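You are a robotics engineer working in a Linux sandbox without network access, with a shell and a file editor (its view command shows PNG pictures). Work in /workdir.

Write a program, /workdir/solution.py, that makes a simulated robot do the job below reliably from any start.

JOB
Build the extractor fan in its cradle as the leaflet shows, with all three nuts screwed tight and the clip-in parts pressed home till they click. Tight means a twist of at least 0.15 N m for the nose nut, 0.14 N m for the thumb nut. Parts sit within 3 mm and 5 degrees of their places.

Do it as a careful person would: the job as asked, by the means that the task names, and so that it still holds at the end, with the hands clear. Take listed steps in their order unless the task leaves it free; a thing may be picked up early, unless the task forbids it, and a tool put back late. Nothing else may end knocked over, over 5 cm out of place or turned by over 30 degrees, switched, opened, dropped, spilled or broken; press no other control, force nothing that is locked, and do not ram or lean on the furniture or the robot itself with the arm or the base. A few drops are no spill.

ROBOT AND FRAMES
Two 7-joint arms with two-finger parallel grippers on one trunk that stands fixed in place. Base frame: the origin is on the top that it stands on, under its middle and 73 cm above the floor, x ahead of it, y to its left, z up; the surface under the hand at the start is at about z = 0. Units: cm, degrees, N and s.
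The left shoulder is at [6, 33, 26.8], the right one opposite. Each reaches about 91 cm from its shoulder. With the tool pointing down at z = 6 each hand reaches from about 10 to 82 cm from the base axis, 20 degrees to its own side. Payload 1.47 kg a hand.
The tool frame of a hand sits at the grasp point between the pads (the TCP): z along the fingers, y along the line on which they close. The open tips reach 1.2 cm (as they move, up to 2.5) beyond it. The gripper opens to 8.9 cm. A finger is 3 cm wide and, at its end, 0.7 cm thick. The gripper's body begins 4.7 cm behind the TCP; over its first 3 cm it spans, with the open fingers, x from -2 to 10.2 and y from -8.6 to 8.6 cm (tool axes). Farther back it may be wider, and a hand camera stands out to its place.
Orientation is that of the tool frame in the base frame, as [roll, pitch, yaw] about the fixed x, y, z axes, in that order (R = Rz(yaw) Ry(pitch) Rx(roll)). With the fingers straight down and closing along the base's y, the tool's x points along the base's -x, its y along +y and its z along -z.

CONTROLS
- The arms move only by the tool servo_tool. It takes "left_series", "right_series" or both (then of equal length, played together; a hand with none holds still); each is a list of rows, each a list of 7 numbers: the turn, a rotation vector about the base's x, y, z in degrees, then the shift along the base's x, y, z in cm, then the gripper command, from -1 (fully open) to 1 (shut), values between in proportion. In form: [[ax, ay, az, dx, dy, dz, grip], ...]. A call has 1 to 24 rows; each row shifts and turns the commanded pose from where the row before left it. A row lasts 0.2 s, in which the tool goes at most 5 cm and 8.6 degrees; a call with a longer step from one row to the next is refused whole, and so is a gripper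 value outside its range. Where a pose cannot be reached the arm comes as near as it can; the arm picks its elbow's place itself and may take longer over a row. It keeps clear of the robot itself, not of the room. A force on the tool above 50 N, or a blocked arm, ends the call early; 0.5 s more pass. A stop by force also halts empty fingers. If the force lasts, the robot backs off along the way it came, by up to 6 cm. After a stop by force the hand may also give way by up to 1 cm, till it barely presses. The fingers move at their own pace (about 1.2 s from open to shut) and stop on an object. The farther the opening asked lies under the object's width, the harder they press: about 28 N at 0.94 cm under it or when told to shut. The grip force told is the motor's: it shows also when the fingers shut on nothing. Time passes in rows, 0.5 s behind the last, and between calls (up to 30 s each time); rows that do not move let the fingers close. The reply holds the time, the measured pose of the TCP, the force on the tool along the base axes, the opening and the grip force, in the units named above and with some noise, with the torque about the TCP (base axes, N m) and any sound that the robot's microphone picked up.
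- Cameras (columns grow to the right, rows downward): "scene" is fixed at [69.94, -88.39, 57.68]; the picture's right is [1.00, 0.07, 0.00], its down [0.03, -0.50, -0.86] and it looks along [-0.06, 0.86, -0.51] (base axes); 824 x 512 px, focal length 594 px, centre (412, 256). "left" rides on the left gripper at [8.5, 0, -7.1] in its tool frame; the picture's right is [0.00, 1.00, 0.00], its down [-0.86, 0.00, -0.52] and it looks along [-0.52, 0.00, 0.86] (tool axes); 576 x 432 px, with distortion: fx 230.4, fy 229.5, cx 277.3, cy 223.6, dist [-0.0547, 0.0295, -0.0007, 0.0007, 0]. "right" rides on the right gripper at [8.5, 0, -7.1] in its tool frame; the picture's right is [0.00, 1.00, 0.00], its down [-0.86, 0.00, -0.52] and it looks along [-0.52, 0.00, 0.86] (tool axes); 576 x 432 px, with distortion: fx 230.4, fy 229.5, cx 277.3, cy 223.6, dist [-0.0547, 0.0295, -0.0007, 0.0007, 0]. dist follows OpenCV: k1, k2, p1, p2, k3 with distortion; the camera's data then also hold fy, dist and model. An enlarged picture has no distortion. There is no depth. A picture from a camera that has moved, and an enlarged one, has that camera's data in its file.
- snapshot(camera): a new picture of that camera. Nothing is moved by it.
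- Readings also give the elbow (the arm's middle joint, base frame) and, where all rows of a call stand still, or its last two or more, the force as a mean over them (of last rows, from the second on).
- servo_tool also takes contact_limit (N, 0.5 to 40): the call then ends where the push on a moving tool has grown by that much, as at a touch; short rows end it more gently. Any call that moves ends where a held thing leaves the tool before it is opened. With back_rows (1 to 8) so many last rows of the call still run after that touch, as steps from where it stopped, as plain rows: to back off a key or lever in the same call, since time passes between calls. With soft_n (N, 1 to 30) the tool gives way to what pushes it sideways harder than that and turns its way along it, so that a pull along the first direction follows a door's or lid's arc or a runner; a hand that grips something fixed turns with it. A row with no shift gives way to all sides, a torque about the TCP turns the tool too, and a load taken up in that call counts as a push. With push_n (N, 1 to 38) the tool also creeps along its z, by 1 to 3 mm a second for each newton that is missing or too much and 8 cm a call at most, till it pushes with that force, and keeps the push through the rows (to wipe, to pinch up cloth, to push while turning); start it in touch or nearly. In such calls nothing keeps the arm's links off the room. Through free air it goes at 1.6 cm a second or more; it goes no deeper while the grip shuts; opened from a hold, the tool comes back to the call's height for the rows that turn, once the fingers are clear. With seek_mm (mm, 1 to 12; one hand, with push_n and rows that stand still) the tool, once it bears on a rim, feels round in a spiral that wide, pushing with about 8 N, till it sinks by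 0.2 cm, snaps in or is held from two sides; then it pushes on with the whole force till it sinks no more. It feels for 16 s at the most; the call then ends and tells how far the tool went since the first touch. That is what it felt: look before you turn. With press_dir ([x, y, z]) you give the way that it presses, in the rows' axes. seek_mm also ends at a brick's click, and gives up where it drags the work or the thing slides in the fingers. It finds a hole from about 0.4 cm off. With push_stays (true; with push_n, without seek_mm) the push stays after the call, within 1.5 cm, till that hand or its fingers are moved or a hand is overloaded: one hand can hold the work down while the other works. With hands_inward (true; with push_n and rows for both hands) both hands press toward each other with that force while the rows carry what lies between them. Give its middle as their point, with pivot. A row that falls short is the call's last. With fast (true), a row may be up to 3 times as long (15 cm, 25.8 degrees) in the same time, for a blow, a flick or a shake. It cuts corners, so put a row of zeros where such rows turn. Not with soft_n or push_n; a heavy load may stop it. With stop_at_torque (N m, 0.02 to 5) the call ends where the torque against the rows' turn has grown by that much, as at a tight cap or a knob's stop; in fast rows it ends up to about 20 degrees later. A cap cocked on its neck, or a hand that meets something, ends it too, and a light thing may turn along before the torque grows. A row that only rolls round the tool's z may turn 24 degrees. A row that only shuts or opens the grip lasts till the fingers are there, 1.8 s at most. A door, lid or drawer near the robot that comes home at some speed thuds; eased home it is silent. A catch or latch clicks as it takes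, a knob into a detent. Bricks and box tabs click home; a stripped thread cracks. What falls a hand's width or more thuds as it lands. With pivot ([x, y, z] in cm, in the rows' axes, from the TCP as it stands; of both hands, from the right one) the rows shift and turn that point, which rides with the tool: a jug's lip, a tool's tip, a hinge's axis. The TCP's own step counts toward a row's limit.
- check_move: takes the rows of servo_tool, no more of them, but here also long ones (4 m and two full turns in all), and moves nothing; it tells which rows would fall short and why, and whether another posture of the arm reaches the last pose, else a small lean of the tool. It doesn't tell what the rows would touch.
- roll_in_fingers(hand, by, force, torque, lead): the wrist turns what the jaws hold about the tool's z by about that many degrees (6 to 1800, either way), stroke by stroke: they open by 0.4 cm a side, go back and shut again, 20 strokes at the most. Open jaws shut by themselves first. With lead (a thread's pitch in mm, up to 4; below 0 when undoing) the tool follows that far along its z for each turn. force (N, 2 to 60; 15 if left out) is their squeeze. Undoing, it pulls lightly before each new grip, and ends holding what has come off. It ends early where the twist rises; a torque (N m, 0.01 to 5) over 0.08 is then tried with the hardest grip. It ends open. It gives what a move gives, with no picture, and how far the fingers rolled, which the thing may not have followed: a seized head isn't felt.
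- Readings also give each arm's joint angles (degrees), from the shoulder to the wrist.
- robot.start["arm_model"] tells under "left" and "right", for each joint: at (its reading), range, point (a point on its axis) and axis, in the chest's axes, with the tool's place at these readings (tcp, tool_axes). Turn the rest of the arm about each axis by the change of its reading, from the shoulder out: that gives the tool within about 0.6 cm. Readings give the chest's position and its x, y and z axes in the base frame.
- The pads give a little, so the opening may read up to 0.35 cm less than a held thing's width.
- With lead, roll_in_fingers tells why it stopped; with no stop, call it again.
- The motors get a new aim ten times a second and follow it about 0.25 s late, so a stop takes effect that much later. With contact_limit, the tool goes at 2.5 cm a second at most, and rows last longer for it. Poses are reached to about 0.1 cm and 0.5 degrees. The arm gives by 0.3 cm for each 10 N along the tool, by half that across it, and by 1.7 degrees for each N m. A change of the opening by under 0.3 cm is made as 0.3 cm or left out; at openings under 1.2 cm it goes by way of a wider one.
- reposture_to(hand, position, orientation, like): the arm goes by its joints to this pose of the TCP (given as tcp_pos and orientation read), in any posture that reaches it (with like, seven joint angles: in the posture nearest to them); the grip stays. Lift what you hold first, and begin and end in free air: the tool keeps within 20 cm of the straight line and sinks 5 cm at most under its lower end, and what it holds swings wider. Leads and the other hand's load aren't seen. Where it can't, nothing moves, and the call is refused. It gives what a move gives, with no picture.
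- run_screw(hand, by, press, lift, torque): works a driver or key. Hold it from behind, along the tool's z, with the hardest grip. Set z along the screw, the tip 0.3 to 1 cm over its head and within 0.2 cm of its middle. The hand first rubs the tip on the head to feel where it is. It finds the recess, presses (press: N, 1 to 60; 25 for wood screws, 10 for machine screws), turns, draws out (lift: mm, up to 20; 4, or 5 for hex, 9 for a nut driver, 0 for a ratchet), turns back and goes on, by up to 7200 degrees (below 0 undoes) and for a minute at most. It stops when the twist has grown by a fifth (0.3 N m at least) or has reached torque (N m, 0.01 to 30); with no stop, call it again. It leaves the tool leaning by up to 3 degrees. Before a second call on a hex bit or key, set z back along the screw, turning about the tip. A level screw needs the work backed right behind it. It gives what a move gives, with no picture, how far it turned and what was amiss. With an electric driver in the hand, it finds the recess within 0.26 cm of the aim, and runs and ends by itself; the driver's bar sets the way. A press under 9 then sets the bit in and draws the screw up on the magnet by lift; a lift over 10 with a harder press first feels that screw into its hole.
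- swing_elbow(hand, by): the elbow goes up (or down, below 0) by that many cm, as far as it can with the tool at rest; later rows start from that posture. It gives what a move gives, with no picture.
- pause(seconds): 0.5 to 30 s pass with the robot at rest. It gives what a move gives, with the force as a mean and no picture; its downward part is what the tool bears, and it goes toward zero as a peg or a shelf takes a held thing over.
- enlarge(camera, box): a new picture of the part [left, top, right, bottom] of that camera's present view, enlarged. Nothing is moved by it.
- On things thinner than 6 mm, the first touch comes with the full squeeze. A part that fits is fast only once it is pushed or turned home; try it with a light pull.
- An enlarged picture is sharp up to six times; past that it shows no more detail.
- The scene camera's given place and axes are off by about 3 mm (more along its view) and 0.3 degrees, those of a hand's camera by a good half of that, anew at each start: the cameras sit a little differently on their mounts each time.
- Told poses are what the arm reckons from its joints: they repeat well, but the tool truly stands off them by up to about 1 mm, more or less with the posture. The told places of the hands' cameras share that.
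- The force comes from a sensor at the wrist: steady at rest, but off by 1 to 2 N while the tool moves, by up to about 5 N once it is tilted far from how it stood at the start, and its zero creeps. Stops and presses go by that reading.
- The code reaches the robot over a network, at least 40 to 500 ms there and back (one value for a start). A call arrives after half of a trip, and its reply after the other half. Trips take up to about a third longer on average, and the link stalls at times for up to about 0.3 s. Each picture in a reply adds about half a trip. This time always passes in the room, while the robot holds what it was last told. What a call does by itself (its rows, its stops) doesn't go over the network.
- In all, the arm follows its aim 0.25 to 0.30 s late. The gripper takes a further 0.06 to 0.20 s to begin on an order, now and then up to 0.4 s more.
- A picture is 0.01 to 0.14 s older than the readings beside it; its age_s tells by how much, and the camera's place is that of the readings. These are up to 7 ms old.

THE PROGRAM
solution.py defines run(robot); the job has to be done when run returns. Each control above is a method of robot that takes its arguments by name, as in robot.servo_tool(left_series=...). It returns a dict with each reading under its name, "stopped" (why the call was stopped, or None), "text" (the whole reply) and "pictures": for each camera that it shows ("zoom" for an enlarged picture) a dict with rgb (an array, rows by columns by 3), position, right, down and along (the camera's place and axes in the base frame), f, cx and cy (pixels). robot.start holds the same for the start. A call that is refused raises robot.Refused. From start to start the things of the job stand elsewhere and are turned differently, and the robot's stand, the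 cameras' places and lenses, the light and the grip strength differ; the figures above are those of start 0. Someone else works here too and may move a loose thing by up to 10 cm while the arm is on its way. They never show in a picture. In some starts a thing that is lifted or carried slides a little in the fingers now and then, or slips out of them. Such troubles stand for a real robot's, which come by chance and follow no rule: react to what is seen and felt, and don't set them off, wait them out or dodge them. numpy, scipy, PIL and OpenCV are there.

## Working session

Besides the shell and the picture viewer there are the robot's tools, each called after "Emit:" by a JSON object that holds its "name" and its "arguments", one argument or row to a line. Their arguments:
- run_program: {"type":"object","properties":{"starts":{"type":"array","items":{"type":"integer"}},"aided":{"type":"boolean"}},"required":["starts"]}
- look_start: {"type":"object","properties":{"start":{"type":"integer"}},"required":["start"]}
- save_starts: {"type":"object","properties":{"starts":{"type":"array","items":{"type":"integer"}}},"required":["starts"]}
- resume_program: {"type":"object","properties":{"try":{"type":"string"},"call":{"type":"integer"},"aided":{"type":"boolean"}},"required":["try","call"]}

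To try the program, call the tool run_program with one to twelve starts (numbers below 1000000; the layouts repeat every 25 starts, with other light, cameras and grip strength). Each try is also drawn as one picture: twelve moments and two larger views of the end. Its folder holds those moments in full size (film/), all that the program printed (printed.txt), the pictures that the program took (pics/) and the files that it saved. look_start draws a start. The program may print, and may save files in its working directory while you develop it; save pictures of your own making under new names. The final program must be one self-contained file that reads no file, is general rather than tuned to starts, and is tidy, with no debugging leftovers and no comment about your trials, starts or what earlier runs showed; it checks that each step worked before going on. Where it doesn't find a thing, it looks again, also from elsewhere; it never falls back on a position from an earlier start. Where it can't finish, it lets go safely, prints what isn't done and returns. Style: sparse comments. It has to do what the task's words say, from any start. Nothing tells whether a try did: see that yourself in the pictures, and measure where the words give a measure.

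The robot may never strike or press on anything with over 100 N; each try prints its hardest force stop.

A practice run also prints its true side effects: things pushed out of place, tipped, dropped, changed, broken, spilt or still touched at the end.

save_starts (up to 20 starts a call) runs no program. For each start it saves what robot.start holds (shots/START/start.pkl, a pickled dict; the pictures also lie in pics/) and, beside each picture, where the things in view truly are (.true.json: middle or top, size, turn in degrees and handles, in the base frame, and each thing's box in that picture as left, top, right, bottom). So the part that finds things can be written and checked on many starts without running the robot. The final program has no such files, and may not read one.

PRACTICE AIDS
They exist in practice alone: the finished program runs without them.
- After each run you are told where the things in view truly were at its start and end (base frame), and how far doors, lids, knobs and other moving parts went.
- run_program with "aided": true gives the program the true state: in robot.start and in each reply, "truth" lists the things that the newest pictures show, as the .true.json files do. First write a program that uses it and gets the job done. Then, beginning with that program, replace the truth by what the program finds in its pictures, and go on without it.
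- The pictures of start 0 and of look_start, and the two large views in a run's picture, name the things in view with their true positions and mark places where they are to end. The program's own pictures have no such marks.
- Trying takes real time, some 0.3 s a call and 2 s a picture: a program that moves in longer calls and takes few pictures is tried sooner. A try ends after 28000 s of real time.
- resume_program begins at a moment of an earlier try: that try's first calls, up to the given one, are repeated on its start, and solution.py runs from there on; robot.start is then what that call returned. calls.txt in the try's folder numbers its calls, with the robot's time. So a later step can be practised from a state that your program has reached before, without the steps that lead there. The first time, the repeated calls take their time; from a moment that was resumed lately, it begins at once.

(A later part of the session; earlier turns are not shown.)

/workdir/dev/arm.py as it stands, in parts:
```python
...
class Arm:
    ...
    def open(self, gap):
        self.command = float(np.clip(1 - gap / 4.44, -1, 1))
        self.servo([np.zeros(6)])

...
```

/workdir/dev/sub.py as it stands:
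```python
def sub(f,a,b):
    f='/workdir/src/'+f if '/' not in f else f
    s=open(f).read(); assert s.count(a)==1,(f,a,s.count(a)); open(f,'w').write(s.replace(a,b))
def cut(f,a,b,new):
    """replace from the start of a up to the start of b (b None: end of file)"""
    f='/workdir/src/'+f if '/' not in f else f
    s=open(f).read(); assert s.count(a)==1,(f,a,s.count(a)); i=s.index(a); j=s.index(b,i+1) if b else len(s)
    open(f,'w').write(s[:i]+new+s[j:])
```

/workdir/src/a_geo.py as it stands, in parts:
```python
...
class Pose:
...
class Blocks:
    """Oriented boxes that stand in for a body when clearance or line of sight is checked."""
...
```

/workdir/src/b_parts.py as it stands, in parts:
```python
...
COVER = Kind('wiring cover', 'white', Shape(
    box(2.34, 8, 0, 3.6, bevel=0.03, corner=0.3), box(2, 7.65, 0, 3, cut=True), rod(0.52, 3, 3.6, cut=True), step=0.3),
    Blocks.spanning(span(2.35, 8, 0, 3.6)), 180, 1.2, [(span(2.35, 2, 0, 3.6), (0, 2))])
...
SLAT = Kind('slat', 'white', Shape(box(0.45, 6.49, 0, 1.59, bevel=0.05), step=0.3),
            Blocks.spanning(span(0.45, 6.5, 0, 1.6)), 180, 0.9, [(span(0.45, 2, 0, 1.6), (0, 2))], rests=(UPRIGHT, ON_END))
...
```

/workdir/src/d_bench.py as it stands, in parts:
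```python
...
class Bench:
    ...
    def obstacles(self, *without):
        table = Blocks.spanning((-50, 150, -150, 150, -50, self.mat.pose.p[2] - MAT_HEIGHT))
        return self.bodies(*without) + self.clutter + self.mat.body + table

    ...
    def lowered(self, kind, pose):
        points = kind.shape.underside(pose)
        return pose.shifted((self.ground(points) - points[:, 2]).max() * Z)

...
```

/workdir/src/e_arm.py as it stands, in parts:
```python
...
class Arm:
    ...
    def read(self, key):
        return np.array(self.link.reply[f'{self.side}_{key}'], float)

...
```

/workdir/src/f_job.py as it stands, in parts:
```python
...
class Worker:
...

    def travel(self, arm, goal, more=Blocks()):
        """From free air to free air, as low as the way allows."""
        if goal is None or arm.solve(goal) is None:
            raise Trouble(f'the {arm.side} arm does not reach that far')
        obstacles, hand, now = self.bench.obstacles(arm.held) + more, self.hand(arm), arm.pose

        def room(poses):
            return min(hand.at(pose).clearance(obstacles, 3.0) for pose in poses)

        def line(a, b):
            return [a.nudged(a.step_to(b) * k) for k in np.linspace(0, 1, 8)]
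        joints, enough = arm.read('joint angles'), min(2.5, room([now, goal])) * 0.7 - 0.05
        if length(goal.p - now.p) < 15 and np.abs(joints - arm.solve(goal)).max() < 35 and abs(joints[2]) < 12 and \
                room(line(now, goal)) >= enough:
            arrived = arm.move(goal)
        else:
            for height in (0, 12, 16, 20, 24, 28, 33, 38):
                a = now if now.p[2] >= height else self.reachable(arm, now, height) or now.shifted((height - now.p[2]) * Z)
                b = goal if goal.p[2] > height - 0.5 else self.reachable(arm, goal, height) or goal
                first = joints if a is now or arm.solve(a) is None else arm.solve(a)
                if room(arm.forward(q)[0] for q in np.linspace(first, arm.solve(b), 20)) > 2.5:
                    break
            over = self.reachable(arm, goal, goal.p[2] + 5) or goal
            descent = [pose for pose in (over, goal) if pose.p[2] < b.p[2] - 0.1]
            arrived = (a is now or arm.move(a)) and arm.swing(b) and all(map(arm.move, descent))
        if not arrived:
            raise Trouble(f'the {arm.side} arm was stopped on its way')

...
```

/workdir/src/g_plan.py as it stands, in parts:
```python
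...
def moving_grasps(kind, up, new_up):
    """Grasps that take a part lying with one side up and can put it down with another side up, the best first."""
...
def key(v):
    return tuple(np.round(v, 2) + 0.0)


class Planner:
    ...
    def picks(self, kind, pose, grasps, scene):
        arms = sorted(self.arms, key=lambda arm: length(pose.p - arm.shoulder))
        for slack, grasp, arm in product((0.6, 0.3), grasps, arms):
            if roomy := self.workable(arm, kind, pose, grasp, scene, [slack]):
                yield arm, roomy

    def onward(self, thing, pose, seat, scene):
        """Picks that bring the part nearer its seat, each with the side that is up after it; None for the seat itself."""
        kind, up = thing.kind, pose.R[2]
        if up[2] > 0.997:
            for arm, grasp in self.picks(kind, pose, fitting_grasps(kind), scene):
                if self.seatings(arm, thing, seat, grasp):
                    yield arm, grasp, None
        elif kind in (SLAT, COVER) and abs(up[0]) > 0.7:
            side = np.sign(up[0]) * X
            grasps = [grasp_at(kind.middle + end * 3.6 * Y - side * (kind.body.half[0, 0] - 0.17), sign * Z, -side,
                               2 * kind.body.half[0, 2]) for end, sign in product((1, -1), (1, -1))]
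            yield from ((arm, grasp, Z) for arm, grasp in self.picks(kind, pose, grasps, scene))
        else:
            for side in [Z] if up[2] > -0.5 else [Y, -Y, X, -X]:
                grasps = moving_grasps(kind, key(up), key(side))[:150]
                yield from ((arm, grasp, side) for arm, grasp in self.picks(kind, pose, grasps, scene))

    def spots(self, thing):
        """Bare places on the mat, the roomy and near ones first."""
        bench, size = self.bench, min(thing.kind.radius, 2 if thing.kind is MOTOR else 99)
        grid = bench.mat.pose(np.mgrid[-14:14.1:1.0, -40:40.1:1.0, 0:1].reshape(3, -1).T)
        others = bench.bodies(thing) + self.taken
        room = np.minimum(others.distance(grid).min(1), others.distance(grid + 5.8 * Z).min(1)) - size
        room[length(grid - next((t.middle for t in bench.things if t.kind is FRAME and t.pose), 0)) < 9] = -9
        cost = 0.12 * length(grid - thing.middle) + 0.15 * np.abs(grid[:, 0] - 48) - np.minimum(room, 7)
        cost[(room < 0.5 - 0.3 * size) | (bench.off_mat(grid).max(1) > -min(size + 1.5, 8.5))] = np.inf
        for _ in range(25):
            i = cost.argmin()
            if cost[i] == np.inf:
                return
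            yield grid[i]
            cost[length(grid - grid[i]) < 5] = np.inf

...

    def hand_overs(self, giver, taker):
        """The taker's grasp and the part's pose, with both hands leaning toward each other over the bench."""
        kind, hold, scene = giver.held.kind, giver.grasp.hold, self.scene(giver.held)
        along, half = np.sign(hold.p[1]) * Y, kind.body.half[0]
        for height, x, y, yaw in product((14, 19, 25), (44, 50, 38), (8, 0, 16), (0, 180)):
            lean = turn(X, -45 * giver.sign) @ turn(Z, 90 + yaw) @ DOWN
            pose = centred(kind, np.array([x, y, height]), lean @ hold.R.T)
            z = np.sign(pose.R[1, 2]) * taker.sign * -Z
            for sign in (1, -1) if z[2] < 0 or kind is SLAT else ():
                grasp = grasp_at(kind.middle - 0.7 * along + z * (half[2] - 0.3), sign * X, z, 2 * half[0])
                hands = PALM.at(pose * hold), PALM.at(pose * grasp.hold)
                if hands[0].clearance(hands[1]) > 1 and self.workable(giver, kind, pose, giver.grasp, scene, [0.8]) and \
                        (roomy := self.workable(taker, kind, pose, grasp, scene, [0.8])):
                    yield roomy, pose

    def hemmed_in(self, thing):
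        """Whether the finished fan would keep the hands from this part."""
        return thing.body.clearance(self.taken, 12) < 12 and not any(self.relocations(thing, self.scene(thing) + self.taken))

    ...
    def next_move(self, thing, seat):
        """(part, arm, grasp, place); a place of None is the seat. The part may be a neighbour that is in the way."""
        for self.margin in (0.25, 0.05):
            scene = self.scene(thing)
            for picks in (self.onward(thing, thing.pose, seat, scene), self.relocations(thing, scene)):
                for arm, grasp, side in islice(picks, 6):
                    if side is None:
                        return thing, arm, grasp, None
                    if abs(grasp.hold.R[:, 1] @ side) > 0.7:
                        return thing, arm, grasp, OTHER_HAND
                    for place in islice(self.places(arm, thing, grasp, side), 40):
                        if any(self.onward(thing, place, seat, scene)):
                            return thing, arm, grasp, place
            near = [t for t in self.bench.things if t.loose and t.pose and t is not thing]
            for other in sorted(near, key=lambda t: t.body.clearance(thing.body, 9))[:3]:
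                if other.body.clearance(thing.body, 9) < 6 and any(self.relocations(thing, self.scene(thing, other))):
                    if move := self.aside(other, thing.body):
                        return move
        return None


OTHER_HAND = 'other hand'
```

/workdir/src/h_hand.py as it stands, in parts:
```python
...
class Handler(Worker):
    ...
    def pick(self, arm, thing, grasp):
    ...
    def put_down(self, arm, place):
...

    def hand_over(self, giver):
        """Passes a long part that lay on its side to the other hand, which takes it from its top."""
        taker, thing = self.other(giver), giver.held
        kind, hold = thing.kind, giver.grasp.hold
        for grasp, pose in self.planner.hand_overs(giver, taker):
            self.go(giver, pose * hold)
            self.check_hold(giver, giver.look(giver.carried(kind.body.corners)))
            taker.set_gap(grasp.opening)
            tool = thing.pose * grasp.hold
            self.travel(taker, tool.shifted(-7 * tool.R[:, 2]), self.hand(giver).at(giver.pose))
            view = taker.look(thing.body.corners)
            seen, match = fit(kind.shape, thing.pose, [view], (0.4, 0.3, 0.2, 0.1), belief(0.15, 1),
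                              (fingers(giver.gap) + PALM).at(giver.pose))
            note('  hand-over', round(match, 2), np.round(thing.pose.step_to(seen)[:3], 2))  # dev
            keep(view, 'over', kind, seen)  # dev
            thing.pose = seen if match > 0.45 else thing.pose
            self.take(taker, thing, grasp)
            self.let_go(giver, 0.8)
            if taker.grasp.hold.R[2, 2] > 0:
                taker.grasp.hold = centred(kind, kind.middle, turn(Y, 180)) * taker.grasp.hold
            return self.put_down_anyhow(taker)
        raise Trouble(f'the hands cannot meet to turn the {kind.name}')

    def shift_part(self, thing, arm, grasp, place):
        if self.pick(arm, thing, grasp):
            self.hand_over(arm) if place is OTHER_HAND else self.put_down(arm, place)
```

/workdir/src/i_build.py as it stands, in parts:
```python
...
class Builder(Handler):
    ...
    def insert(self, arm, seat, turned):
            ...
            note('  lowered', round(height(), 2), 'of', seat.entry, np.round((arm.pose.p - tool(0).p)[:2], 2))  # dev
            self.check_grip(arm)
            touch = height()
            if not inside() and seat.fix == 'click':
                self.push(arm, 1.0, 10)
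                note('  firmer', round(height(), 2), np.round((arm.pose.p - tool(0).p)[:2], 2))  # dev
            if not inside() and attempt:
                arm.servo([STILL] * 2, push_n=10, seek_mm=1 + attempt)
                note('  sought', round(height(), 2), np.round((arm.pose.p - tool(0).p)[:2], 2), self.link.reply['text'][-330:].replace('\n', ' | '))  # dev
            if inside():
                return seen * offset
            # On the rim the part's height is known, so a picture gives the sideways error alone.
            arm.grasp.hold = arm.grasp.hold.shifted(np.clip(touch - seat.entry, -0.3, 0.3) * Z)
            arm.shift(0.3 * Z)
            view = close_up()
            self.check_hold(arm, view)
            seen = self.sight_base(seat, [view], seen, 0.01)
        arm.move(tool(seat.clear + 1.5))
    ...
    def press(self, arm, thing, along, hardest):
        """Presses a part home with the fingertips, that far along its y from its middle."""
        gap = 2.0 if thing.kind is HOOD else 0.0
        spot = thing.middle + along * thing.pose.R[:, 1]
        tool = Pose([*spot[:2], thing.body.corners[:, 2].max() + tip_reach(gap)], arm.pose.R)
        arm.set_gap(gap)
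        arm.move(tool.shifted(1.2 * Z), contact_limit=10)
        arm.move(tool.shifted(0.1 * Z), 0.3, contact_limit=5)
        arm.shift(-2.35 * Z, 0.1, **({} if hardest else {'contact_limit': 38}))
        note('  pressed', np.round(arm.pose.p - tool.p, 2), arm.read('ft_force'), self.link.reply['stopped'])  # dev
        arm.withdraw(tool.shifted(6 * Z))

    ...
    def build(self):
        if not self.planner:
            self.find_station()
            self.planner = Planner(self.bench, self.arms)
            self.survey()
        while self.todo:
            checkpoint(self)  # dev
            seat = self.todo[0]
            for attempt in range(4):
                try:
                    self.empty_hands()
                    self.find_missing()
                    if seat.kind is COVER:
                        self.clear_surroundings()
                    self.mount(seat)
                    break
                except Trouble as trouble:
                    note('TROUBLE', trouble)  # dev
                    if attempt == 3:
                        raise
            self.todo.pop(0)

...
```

```bash
cd /workdir && sed -n '/== step 16/,$p' runs/023_start0/log.txt | cut -c1-200; echo; sed -n '/== step 12/,/== step 13/p' runs/023_start5/log.txt | cut -c1-200; echo;  sed -n '/== step 16/,$p' runs/023_start1/log.txt | cut -c1-200 | head -20; sed -n '/== step 15/,/== step 16/p' runs/023_start2/log.txt | cut -c1-200;  sed -n '/== step 12/,/== step 13/p' runs/023_start8/log.txt | cut -c1-200
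```

```text
== step 16 slat call 246 t=457
t=457 slat left slack 0.6 lean 0 -> other hand
  confirm slat 0.93 [52.52 30.17  1.64] [ 93.3  90.  -92. ] [0.05 0.01 0.02]
  took slat left 1.6 1.6
  hold 0.85 [-0.05 -0.06  0.  ] [ 0.   0.1 -0.1] | slid 0.79 [ 0.35 -0.06  0.1 ] [ 0.1 -1.6 -0.2]
    stopped: servo_tool stopped in row 2 (right hand): the arm was blocked; the commanded pose is now the measured one
TROUBLE the right arm was stopped on its way
  hold 0.89 [ 0.04 -0.06  0.  ] [-0.   0.2 -0.1] | slid 0.88 [ 0.   -0.06  0.05] [-0.1  0.  -0.1]
  down [-0.01 -0.02 -0.03]
  confirm slat 0.94 [47.48 25.52  1.64] [93.9 90.  93.8] [-0.03  0.05 -0.01]
t=501 slat left slack 0.6 lean 0 -> other hand
  confirm slat 0.94 [47.47 25.5   1.64] [98.4 90.  98.3] [-0.01 -0.02 -0.  ]
  took slat left 1.6 1.6
  hold 0.89 [-0.06  0.1   0.  ] [ 0.   0.4 -0.3] | slid 0.9 [-0.1   0.1   0.02] [ 0.1  0.4 -0.3]
    stopped: servo_tool stopped in row 2 (right hand): the arm was blocked; the commanded pose is now the measured one
TROUBLE the right arm was stopped on its way
  hold 0.85 [ 0.02 -0.03  0.  ] [ 0.  -0.1 -0. ] | slid 0.87 [-0.05 -0.04  0.1 ] [ 0.  -0.5 -0. ]
  down [-0.02 -0.01 -0.02]
  confirm slat 0.84 [50.98 12.09  7.67] [  90.    -0.  -119.4] [ 0.02  0.03 -0.01]
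t=545 slat right slack 0.6 lean 55 -> [46.31 15.48  1.19] [   0.     0.  -119.3]
  confirm slat 0.91 [50.93 12.08  7.68] [  90.     0.  -121.6] [-0.04 -0.01  0.01]
  took slat right 0.91 0.9
  hold 0.73 [-0.12 -0.02 -0.  ] [-0.1 -0.1 -0. ] | slid 0.75 [-0.07 -0.01 -0.06] [-0.3 -0.1  0.1]
  down [ 0.02  0.01 -0.09]
  confirm slat 0.91 [46.46 15.42  1.19] [   0.    -0.  -119.4] [ 0.13 -0.08 -0.  ]
t=582 slat left slack 0.6 lean 0 -> None
  confirm slat 0.95 [46.49 15.41  1.19] [  -0.    0. -119.] [ 0.04 -0.01  0.  ]
  took slat left 0.91 0.9
  hold 0.85 [0.03 0.08 0.  ] [-0.   0.1 -0.2] | slid 0.85 [0.   0.08 0.08] [ 0.  -0.3 -0.2]
  base 0.89 [-0.11 -0.09 -0.  ] [0.14 0.13 0.3 ]
  lowered 0.11 of 0.7 [0. 0.]
    ['heard: snap']
  pushed 26 [60.38 -7.63 14.14] [-0.8  0.7  1.1]
  verify 0.91 [ 0.03 -0.02 -0.16] [ 1.5 -1.1 -0.1]

== step 12 slat call 166 t=289
t=289 slat left slack 0.6 lean 0 -> None
  confirm slat 0.95 [44.36 27.47  1.2 ] [ 0. -0.  0.] [ 0.07 -0.02 -0.04]
  took slat left 0.0 0.9
TROUBLE the slat is not between the jaws
found slat 0.88 [41.96 21.75  1.65] [ 175.4   90.  -179.7]
t=312 slat left slack 0.6 lean 0 -> None
  confirm slat 0.94 [48.84 27.48  1.2 ] [ 0. -0. -0.] [ 0.03 -0.02 -0.01]
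  took slat left 0.92 0.9
  hold 0.87 [-0.01 -0.04 -0.  ] [ 0.  -0.1 -0.1] | slid 0.88 [ 0.   -0.04 -0.04] [-0.  -0.3 -0.1]
  base 0.91 [-0.17 -0.07  0.04] [ 0.18 -0.06  0.09]
  lowered 0.03 of 0.7 [ 0.03 -0.03]
    ['heard: snap']
  pushed 26 [50.16 -7.59 14.04] [-1.2  0.9  1.8]
  verify 0.87 [ 0.01 -0.02 -0.13] [ 1.7  1.2 -0.2]
== step 13 slat call 205 t=344

== step 16 slat call 299 t=554
t=554 slat left slack 0.6 lean 0 -> other hand
  confirm slat 0.94 [55.22 24.56  1.64] [96.6 90.  97.4] [ 0.04 -0.    0.02]
  took slat left 1.59 1.6
TROUBLE the hands cannot meet to turn the slat
  hold 0.9 [0.06 0.07 0.  ] [ 0.   0.4 -0.1] | slid 0.92 [-0.    0.08  0.08] [ 0.1  0.2 -0.1]
  down [-0.03  0.11  0.01]
  confirm slat 0.94 [47.38 24.49  1.64] [96.7 90.  97.5] [-0.02 -0.07 -0.  ]
t=579 slat left slack 0.6 lean 0 -> other hand
  confirm slat 0.94 [47.38 24.48  1.64] [96.1 90.  96.8] [-0.   -0.02  0.  ]
  took slat left 1.59 1.6
TROUBLE the hands cannot meet to turn the slat
  hold 0.91 [0.01 0.04 0.  ] [-0.   0.1 -0.2] | slid 0.91 [-0.    0.04  0.01] [-0.   0.  -0.2]
  down [ 0.06 -0.05  0.01]
  confirm slat 0.94 [47.43 24.4   1.64] [94.  90.  94.7] [-0.04 -0.   -0.  ]
t=600 slat left slack 0.6 lean 0 -> other hand
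  confirm slat 0.95 [47.45 24.39  1.64] [93.6 90.  94.3] [ 0.02 -0.02 -0.  ]
  took slat left 1.59 1.6
TROUBLE the hands cannot meet to turn the slat
  hold 0.91 [-0.02  0.02  0.  ] [ 0.   0.1 -0. ] | slid 0.91 [-0.    0.02 -0.02] [ 0.2  0.2 -0. ]
== step 15 slat call 248 t=491
t=491 slat left slack 0.6 lean 0 -> None
  confirm slat 0.95 [62.31 27.46  1.2 ] [ 0.  -0.   0.1] [0.01 0.   0.  ]
  took slat left 0.96 0.9
  hold 0.85 [-0.06 -0.09  0.  ] [ 0.   0.1 -0.1] | slid 0.85 [-0.   -0.12 -0.22] [ 0.   1.9 -0.3]
  base 0.96 [ 0.13 -0.11  0.01] [0.05 0.02 0.05]
  lowered 0.6 of 0.7 [ 0.01 -0.05]
  pushed 10 [57.84 -7.74 14.71] [-0.9  0.6  0.4]
  firmer 0.58 [ 0.01 -0.04]
  hold 0.83 [ 0.04 -0.03  0.  ] [-0.   0.1 -0.1] | slid 0.83 [ 0.   -0.03  0.13] [ 0.   0.2 -0.1]
  base 0.95 [ 0.14 -0.13  0.01] [0.05 0.01 0.16]
  lowered 0.22 of 0.7 [-0.04 -0.06]
    ['heard: snap']
  pushed 26 [57.79 -7.72 14.13] [-0.5  0.9  1.1]
  verify 0.94 [-0.06 -0.    0.02] [-0.2 -1.  -0.1]
== step 16 slat call 282 t=550
== step 12 slat call 178 t=309
t=309 slat left slack 0.6 lean 0 -> None
  confirm slat 0.95 [44.29 27.46  1.19] [0.  0.  0.3] [-0.03 -0.02 -0.02]
  took slat left 0.92 0.9
  hold 0.85 [0.13 0.05 0.  ] [-0.   0.1 -0.3] | slid 0.88 [-0.    0.05 -0.07] [-0.1  1.4 -0.4]
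  base 0.94 [0.13 0.04 0.01] [ 0.06 -0.12  0.56]
  lowered 0.77 of 0.7 [0.06 0.01]
  pushed 10 [50.48 -7.37 14.94] [ 0.1 -0.4  0.6]
  firmer 0.74 [ 0.04 -0.02]
  hold 0.86 [-0.21 -0.    0.  ] [ 0.   0.2 -0. ] | slid 0.73 [0.   0.   0.49] [-0.   1.3 -0. ]
  base 0.96 [0.14 0.05 0.01] [ 0.09 -0.16  0.59]
  lowered 0.19 of 0.7 [ 0.04 -0.01]
    ['heard: snap']
  pushed 26 [50.48 -7.59 14.35] [-0.9  0.2  1. ]
  verify 0.86 [ 0.01 -0.   -0.08] [ 0.1  0.2 -0. ]
== step 13 slat call 211 t=356
```

View /workdir/runs/023_start0/film.png

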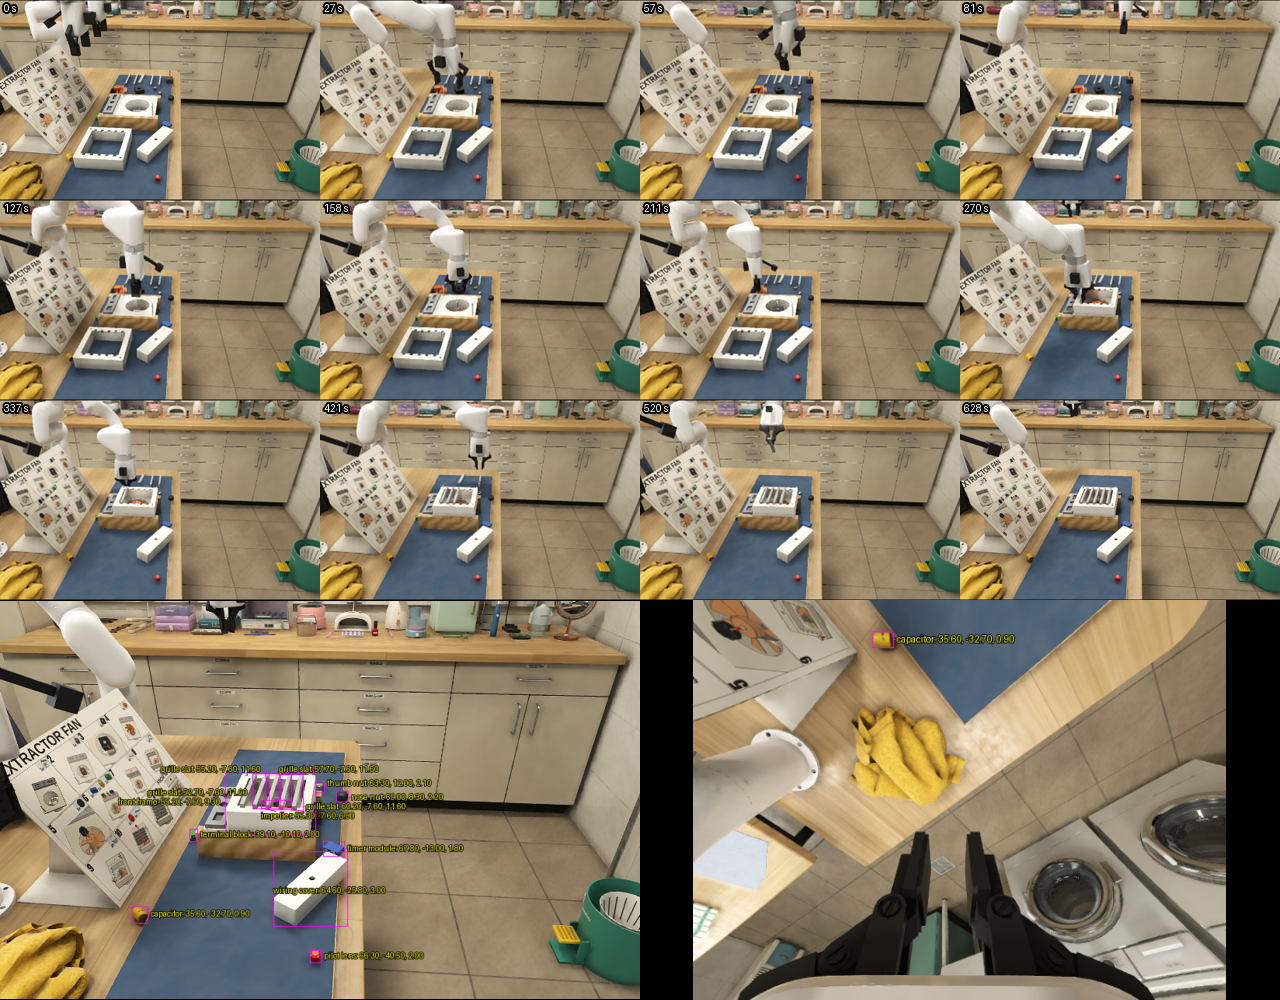

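```bash
cd /workdir && cat > /tmp/ed.py <<'EOF'
exec(open('/workdir/dev/sub.py').read())
cut('g_plan.py', "        elif kind in (SLAT, COVER) and abs(up[0]) > 0.7:", "    def spots(self, thing):", '''        else:
            # A long part on its side is too long to be taken by its ends, so it is stood on one of them first.
            for side in [Y, -Y, X, -X] if up[2] < -0.5 else [Y, -Y] if kind in (SLAT, COVER) and abs(up[0]) > 0.7 else [Z]:
                grasps = moving_grasps(kind, key(up), key(side))[:150]
                yield from ((arm, grasp, side) for arm, grasp in self.picks(kind, pose, grasps, scene))

''')
cut('g_plan.py', "    def hand_overs(self, giver, taker):", "    def hemmed_in(self, thing):", "")
sub('g_plan.py', """                    if abs(grasp.hold.R[:, 1] @ side) > 0.7:
                        return thing, arm, grasp, OTHER_HAND
""", "")
sub('g_plan.py', "\n\nOTHER_HAND = 'other hand'\n", "")
cut('h_hand.py', "    def hand_over(self, giver):", None, '''    def shift_part(self, thing, arm, grasp, place):
        if self.pick(arm, thing, grasp):
            self.put_down(arm, place)
''')
sub('f_job.py', "    def travel(self, arm, goal, more=Blocks()):", "    def travel(self, arm, goal):")
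sub('f_job.py', "self.bench.obstacles(arm.held) + more,", "self.bench.obstacles(arm.held),")
sub('i_build.py', "for attempt in range(4):", "for attempt in range(6):")
sub('i_build.py', "if attempt == 3:", "if attempt == 5:")
sub('i_build.py', "self.link.reply['text'][-330:].replace('\\n', ' | '))", "self.link.reply['stopped'])")
EOF
python3 /tmp/ed.py && ./build.sh && cat dev/t6.py
```

```text
1671 solution.py
# offline planning test on survey data
exec(open('/workdir/dev/t5.py').read().split("if __name__=='__main__':\n    from")[0])
import os
class FakeRobot:
    def __init__(self,s): self.start=pickle.load(open(f'/workdir/shots/{s}/start.pkl','rb'))
def plan(s):
    b,V=load(s); f=f'/workdir/dev/poses{s}.pkl'
    if not os.path.exists(f):
        for th in b.things: th.pose,_=b.search(th,V,th.kind.rests[:1+(th.kind is SLAT)])
        pickle.dump([(t.pose.p,t.pose.R) for t in b.things],open(f,'wb'))
    for t,p in zip(b.things,pickle.load(open(f,'rb'))): t.pose=Pose(*p)
    b.find_clutter(V); w=Worker(FakeRobot(s)); w.bench=b; P=Planner(b,w.arms); out=[f'leaflet {b.clutter.mid[0]} {len(b.clutter.mid)}']
    for seat in SEATS:
        t0=time.time(); th=min((t for t in b.things if t.kind is seat.kind and t.loose),key=lambda t:round(t.pose.tilt/10))
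        if seat.kind is COVER:
            for t in b.things:
                if t.loose and t.kind not in (COVER,FRAME) and P.hemmed_in(t):
                    m=P.aside(t,P.taken); out.append(f'early {t.kind.name} {m and m[3].p}')
                    if m: t.pose=m[3]
        if th.kind in MARKED and FLIP: th.flip()
        line=''
        for k in range(6):
            m=P.next_move(th,seat)
            if m is None: line+=' STUCK'; break
            t,arm,g,place=m; tool=t.pose*g.hold
            line+=f" {arm.side[0]}{'' if t is th else '['+t.kind.name+']'}{angle(tool.R[:,2],-Z):.0f}{'*' if g.slack<.5 else ''}{'!' if P.margin<.1 else ''}"
            if place is None: break
            if place is OTHER_HAND:
                line+='H'; place=b.lowered(t.kind,Pose([48,15,3]))
            else: line+=f"/{angle((place*g.hold).R[:,2],-Z):.0f}@{place.p[0]:.0f},{place.p[1]:.0f}"
            t.pose=place
        th.pose=b.base(seat).pose*seat.pose; th.loose=False
        dt=time.time()-t0
        if line not in (' l0',' r0') or dt>3: out.append(f'{seat.kind.name[:5]}{line}'+(f' ({dt:.0f}s)' if dt>3 else ''))
    return f'{s}: '+' | '.join(out)
FLIP='-f' in sys.argv
if __name__=='__main__':
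    from multiprocessing import Pool
    cv2.setNumThreads(1)
    with Pool(2) as p:
        for r in p.imap(plan,[int(a) for a in sys.argv[1:] if a.isdigit()]): print(r,flush=True)
```

```bash
cd /workdir && python3 - <<'EOF'
s=open('dev/t6.py').read()
s=s.replace("""            if place is OTHER_HAND:
                line+='H'; place=b.lowered(t.kind,Pose([48,15,3]))
            else: line+=""","            line+=")
open('dev/t6.py','w').write(s)
EOF
time python3 dev/t6.py 0 1 2 5 11 2>&1 | cut -c1-600
```

```text
0: leaflet [ 18.6  -10.02  10.66] 7 | timer r10/10@49,11 r55/35@48,11 l0 | capac l5/5@49,11 l35/55@43,5 l0 | termi l0/0@49,12 l0/0@44,12 l35/55@61,6 r0 | thumb l0/0@48,11 r0 | slat l0*/0@46,13 l0 | slat l35/55@49,26 r55/35@48,26 l0
1: leaflet [19.4  -5.6  10.66] 8 | motor r0/29@43,10 l0 | impel r13/0@47,11 l0 | timer r5/5@50,-44 r55/35@49,-46 r0 | capac l0/0@49,10 r35/55@53,9 l0 | termi r0/0@44,-45 r35/55@50,-46 r0 | thumb l0/0@48,12 r0 | pilot r0/0@47,-34 r0 | slat l0* | slat l35/55@47,24 l35/55@53,25 l0
2: leaflet [21.1  -1.75 10.66] 7 | motor l1/23@61,8 l0 | timer r0/0@51,-44 r55/35@51,-45 r0 | capac r35/55@54,-46 r0 | termi r10/33@61,-45 r55/35@60,-45 r0 | thumb l0/0@48,13 r0 | slat l35/55@49,26 r55/35@48,27 l0
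5: leaflet [18.65 -2.6  10.66] 8 | motor l0/31@52,7 l0 | timer r0/0@57,-44 r55/35@57,-46 r0 | capac r0/0@56,-45 r35/55@56,-47 r0 | termi r35/42@41,-46 r0 | thumb l0/0@48,12 r0 | slat l35/55@48,26 l35/55@48,16 l0
11: leaflet [20.12 -5.69 10.66] 7 | motor l0/24@54,9 l0 | nose  l5/37@48,11 l0 | timer r18/19@50,-44 r55/35@49,-45 r0 | capac r0/0@49,-45 r35/55@49,-46 r0 | termi r0/0@46,-45 r35/55@52,-44 r0 | thumb l0/0@48,13 r0 | slat l35/55@47,27 l35/55@53,26 l0
real	0m8.807s
user	0m15.077s
sys	0m0.320s
```

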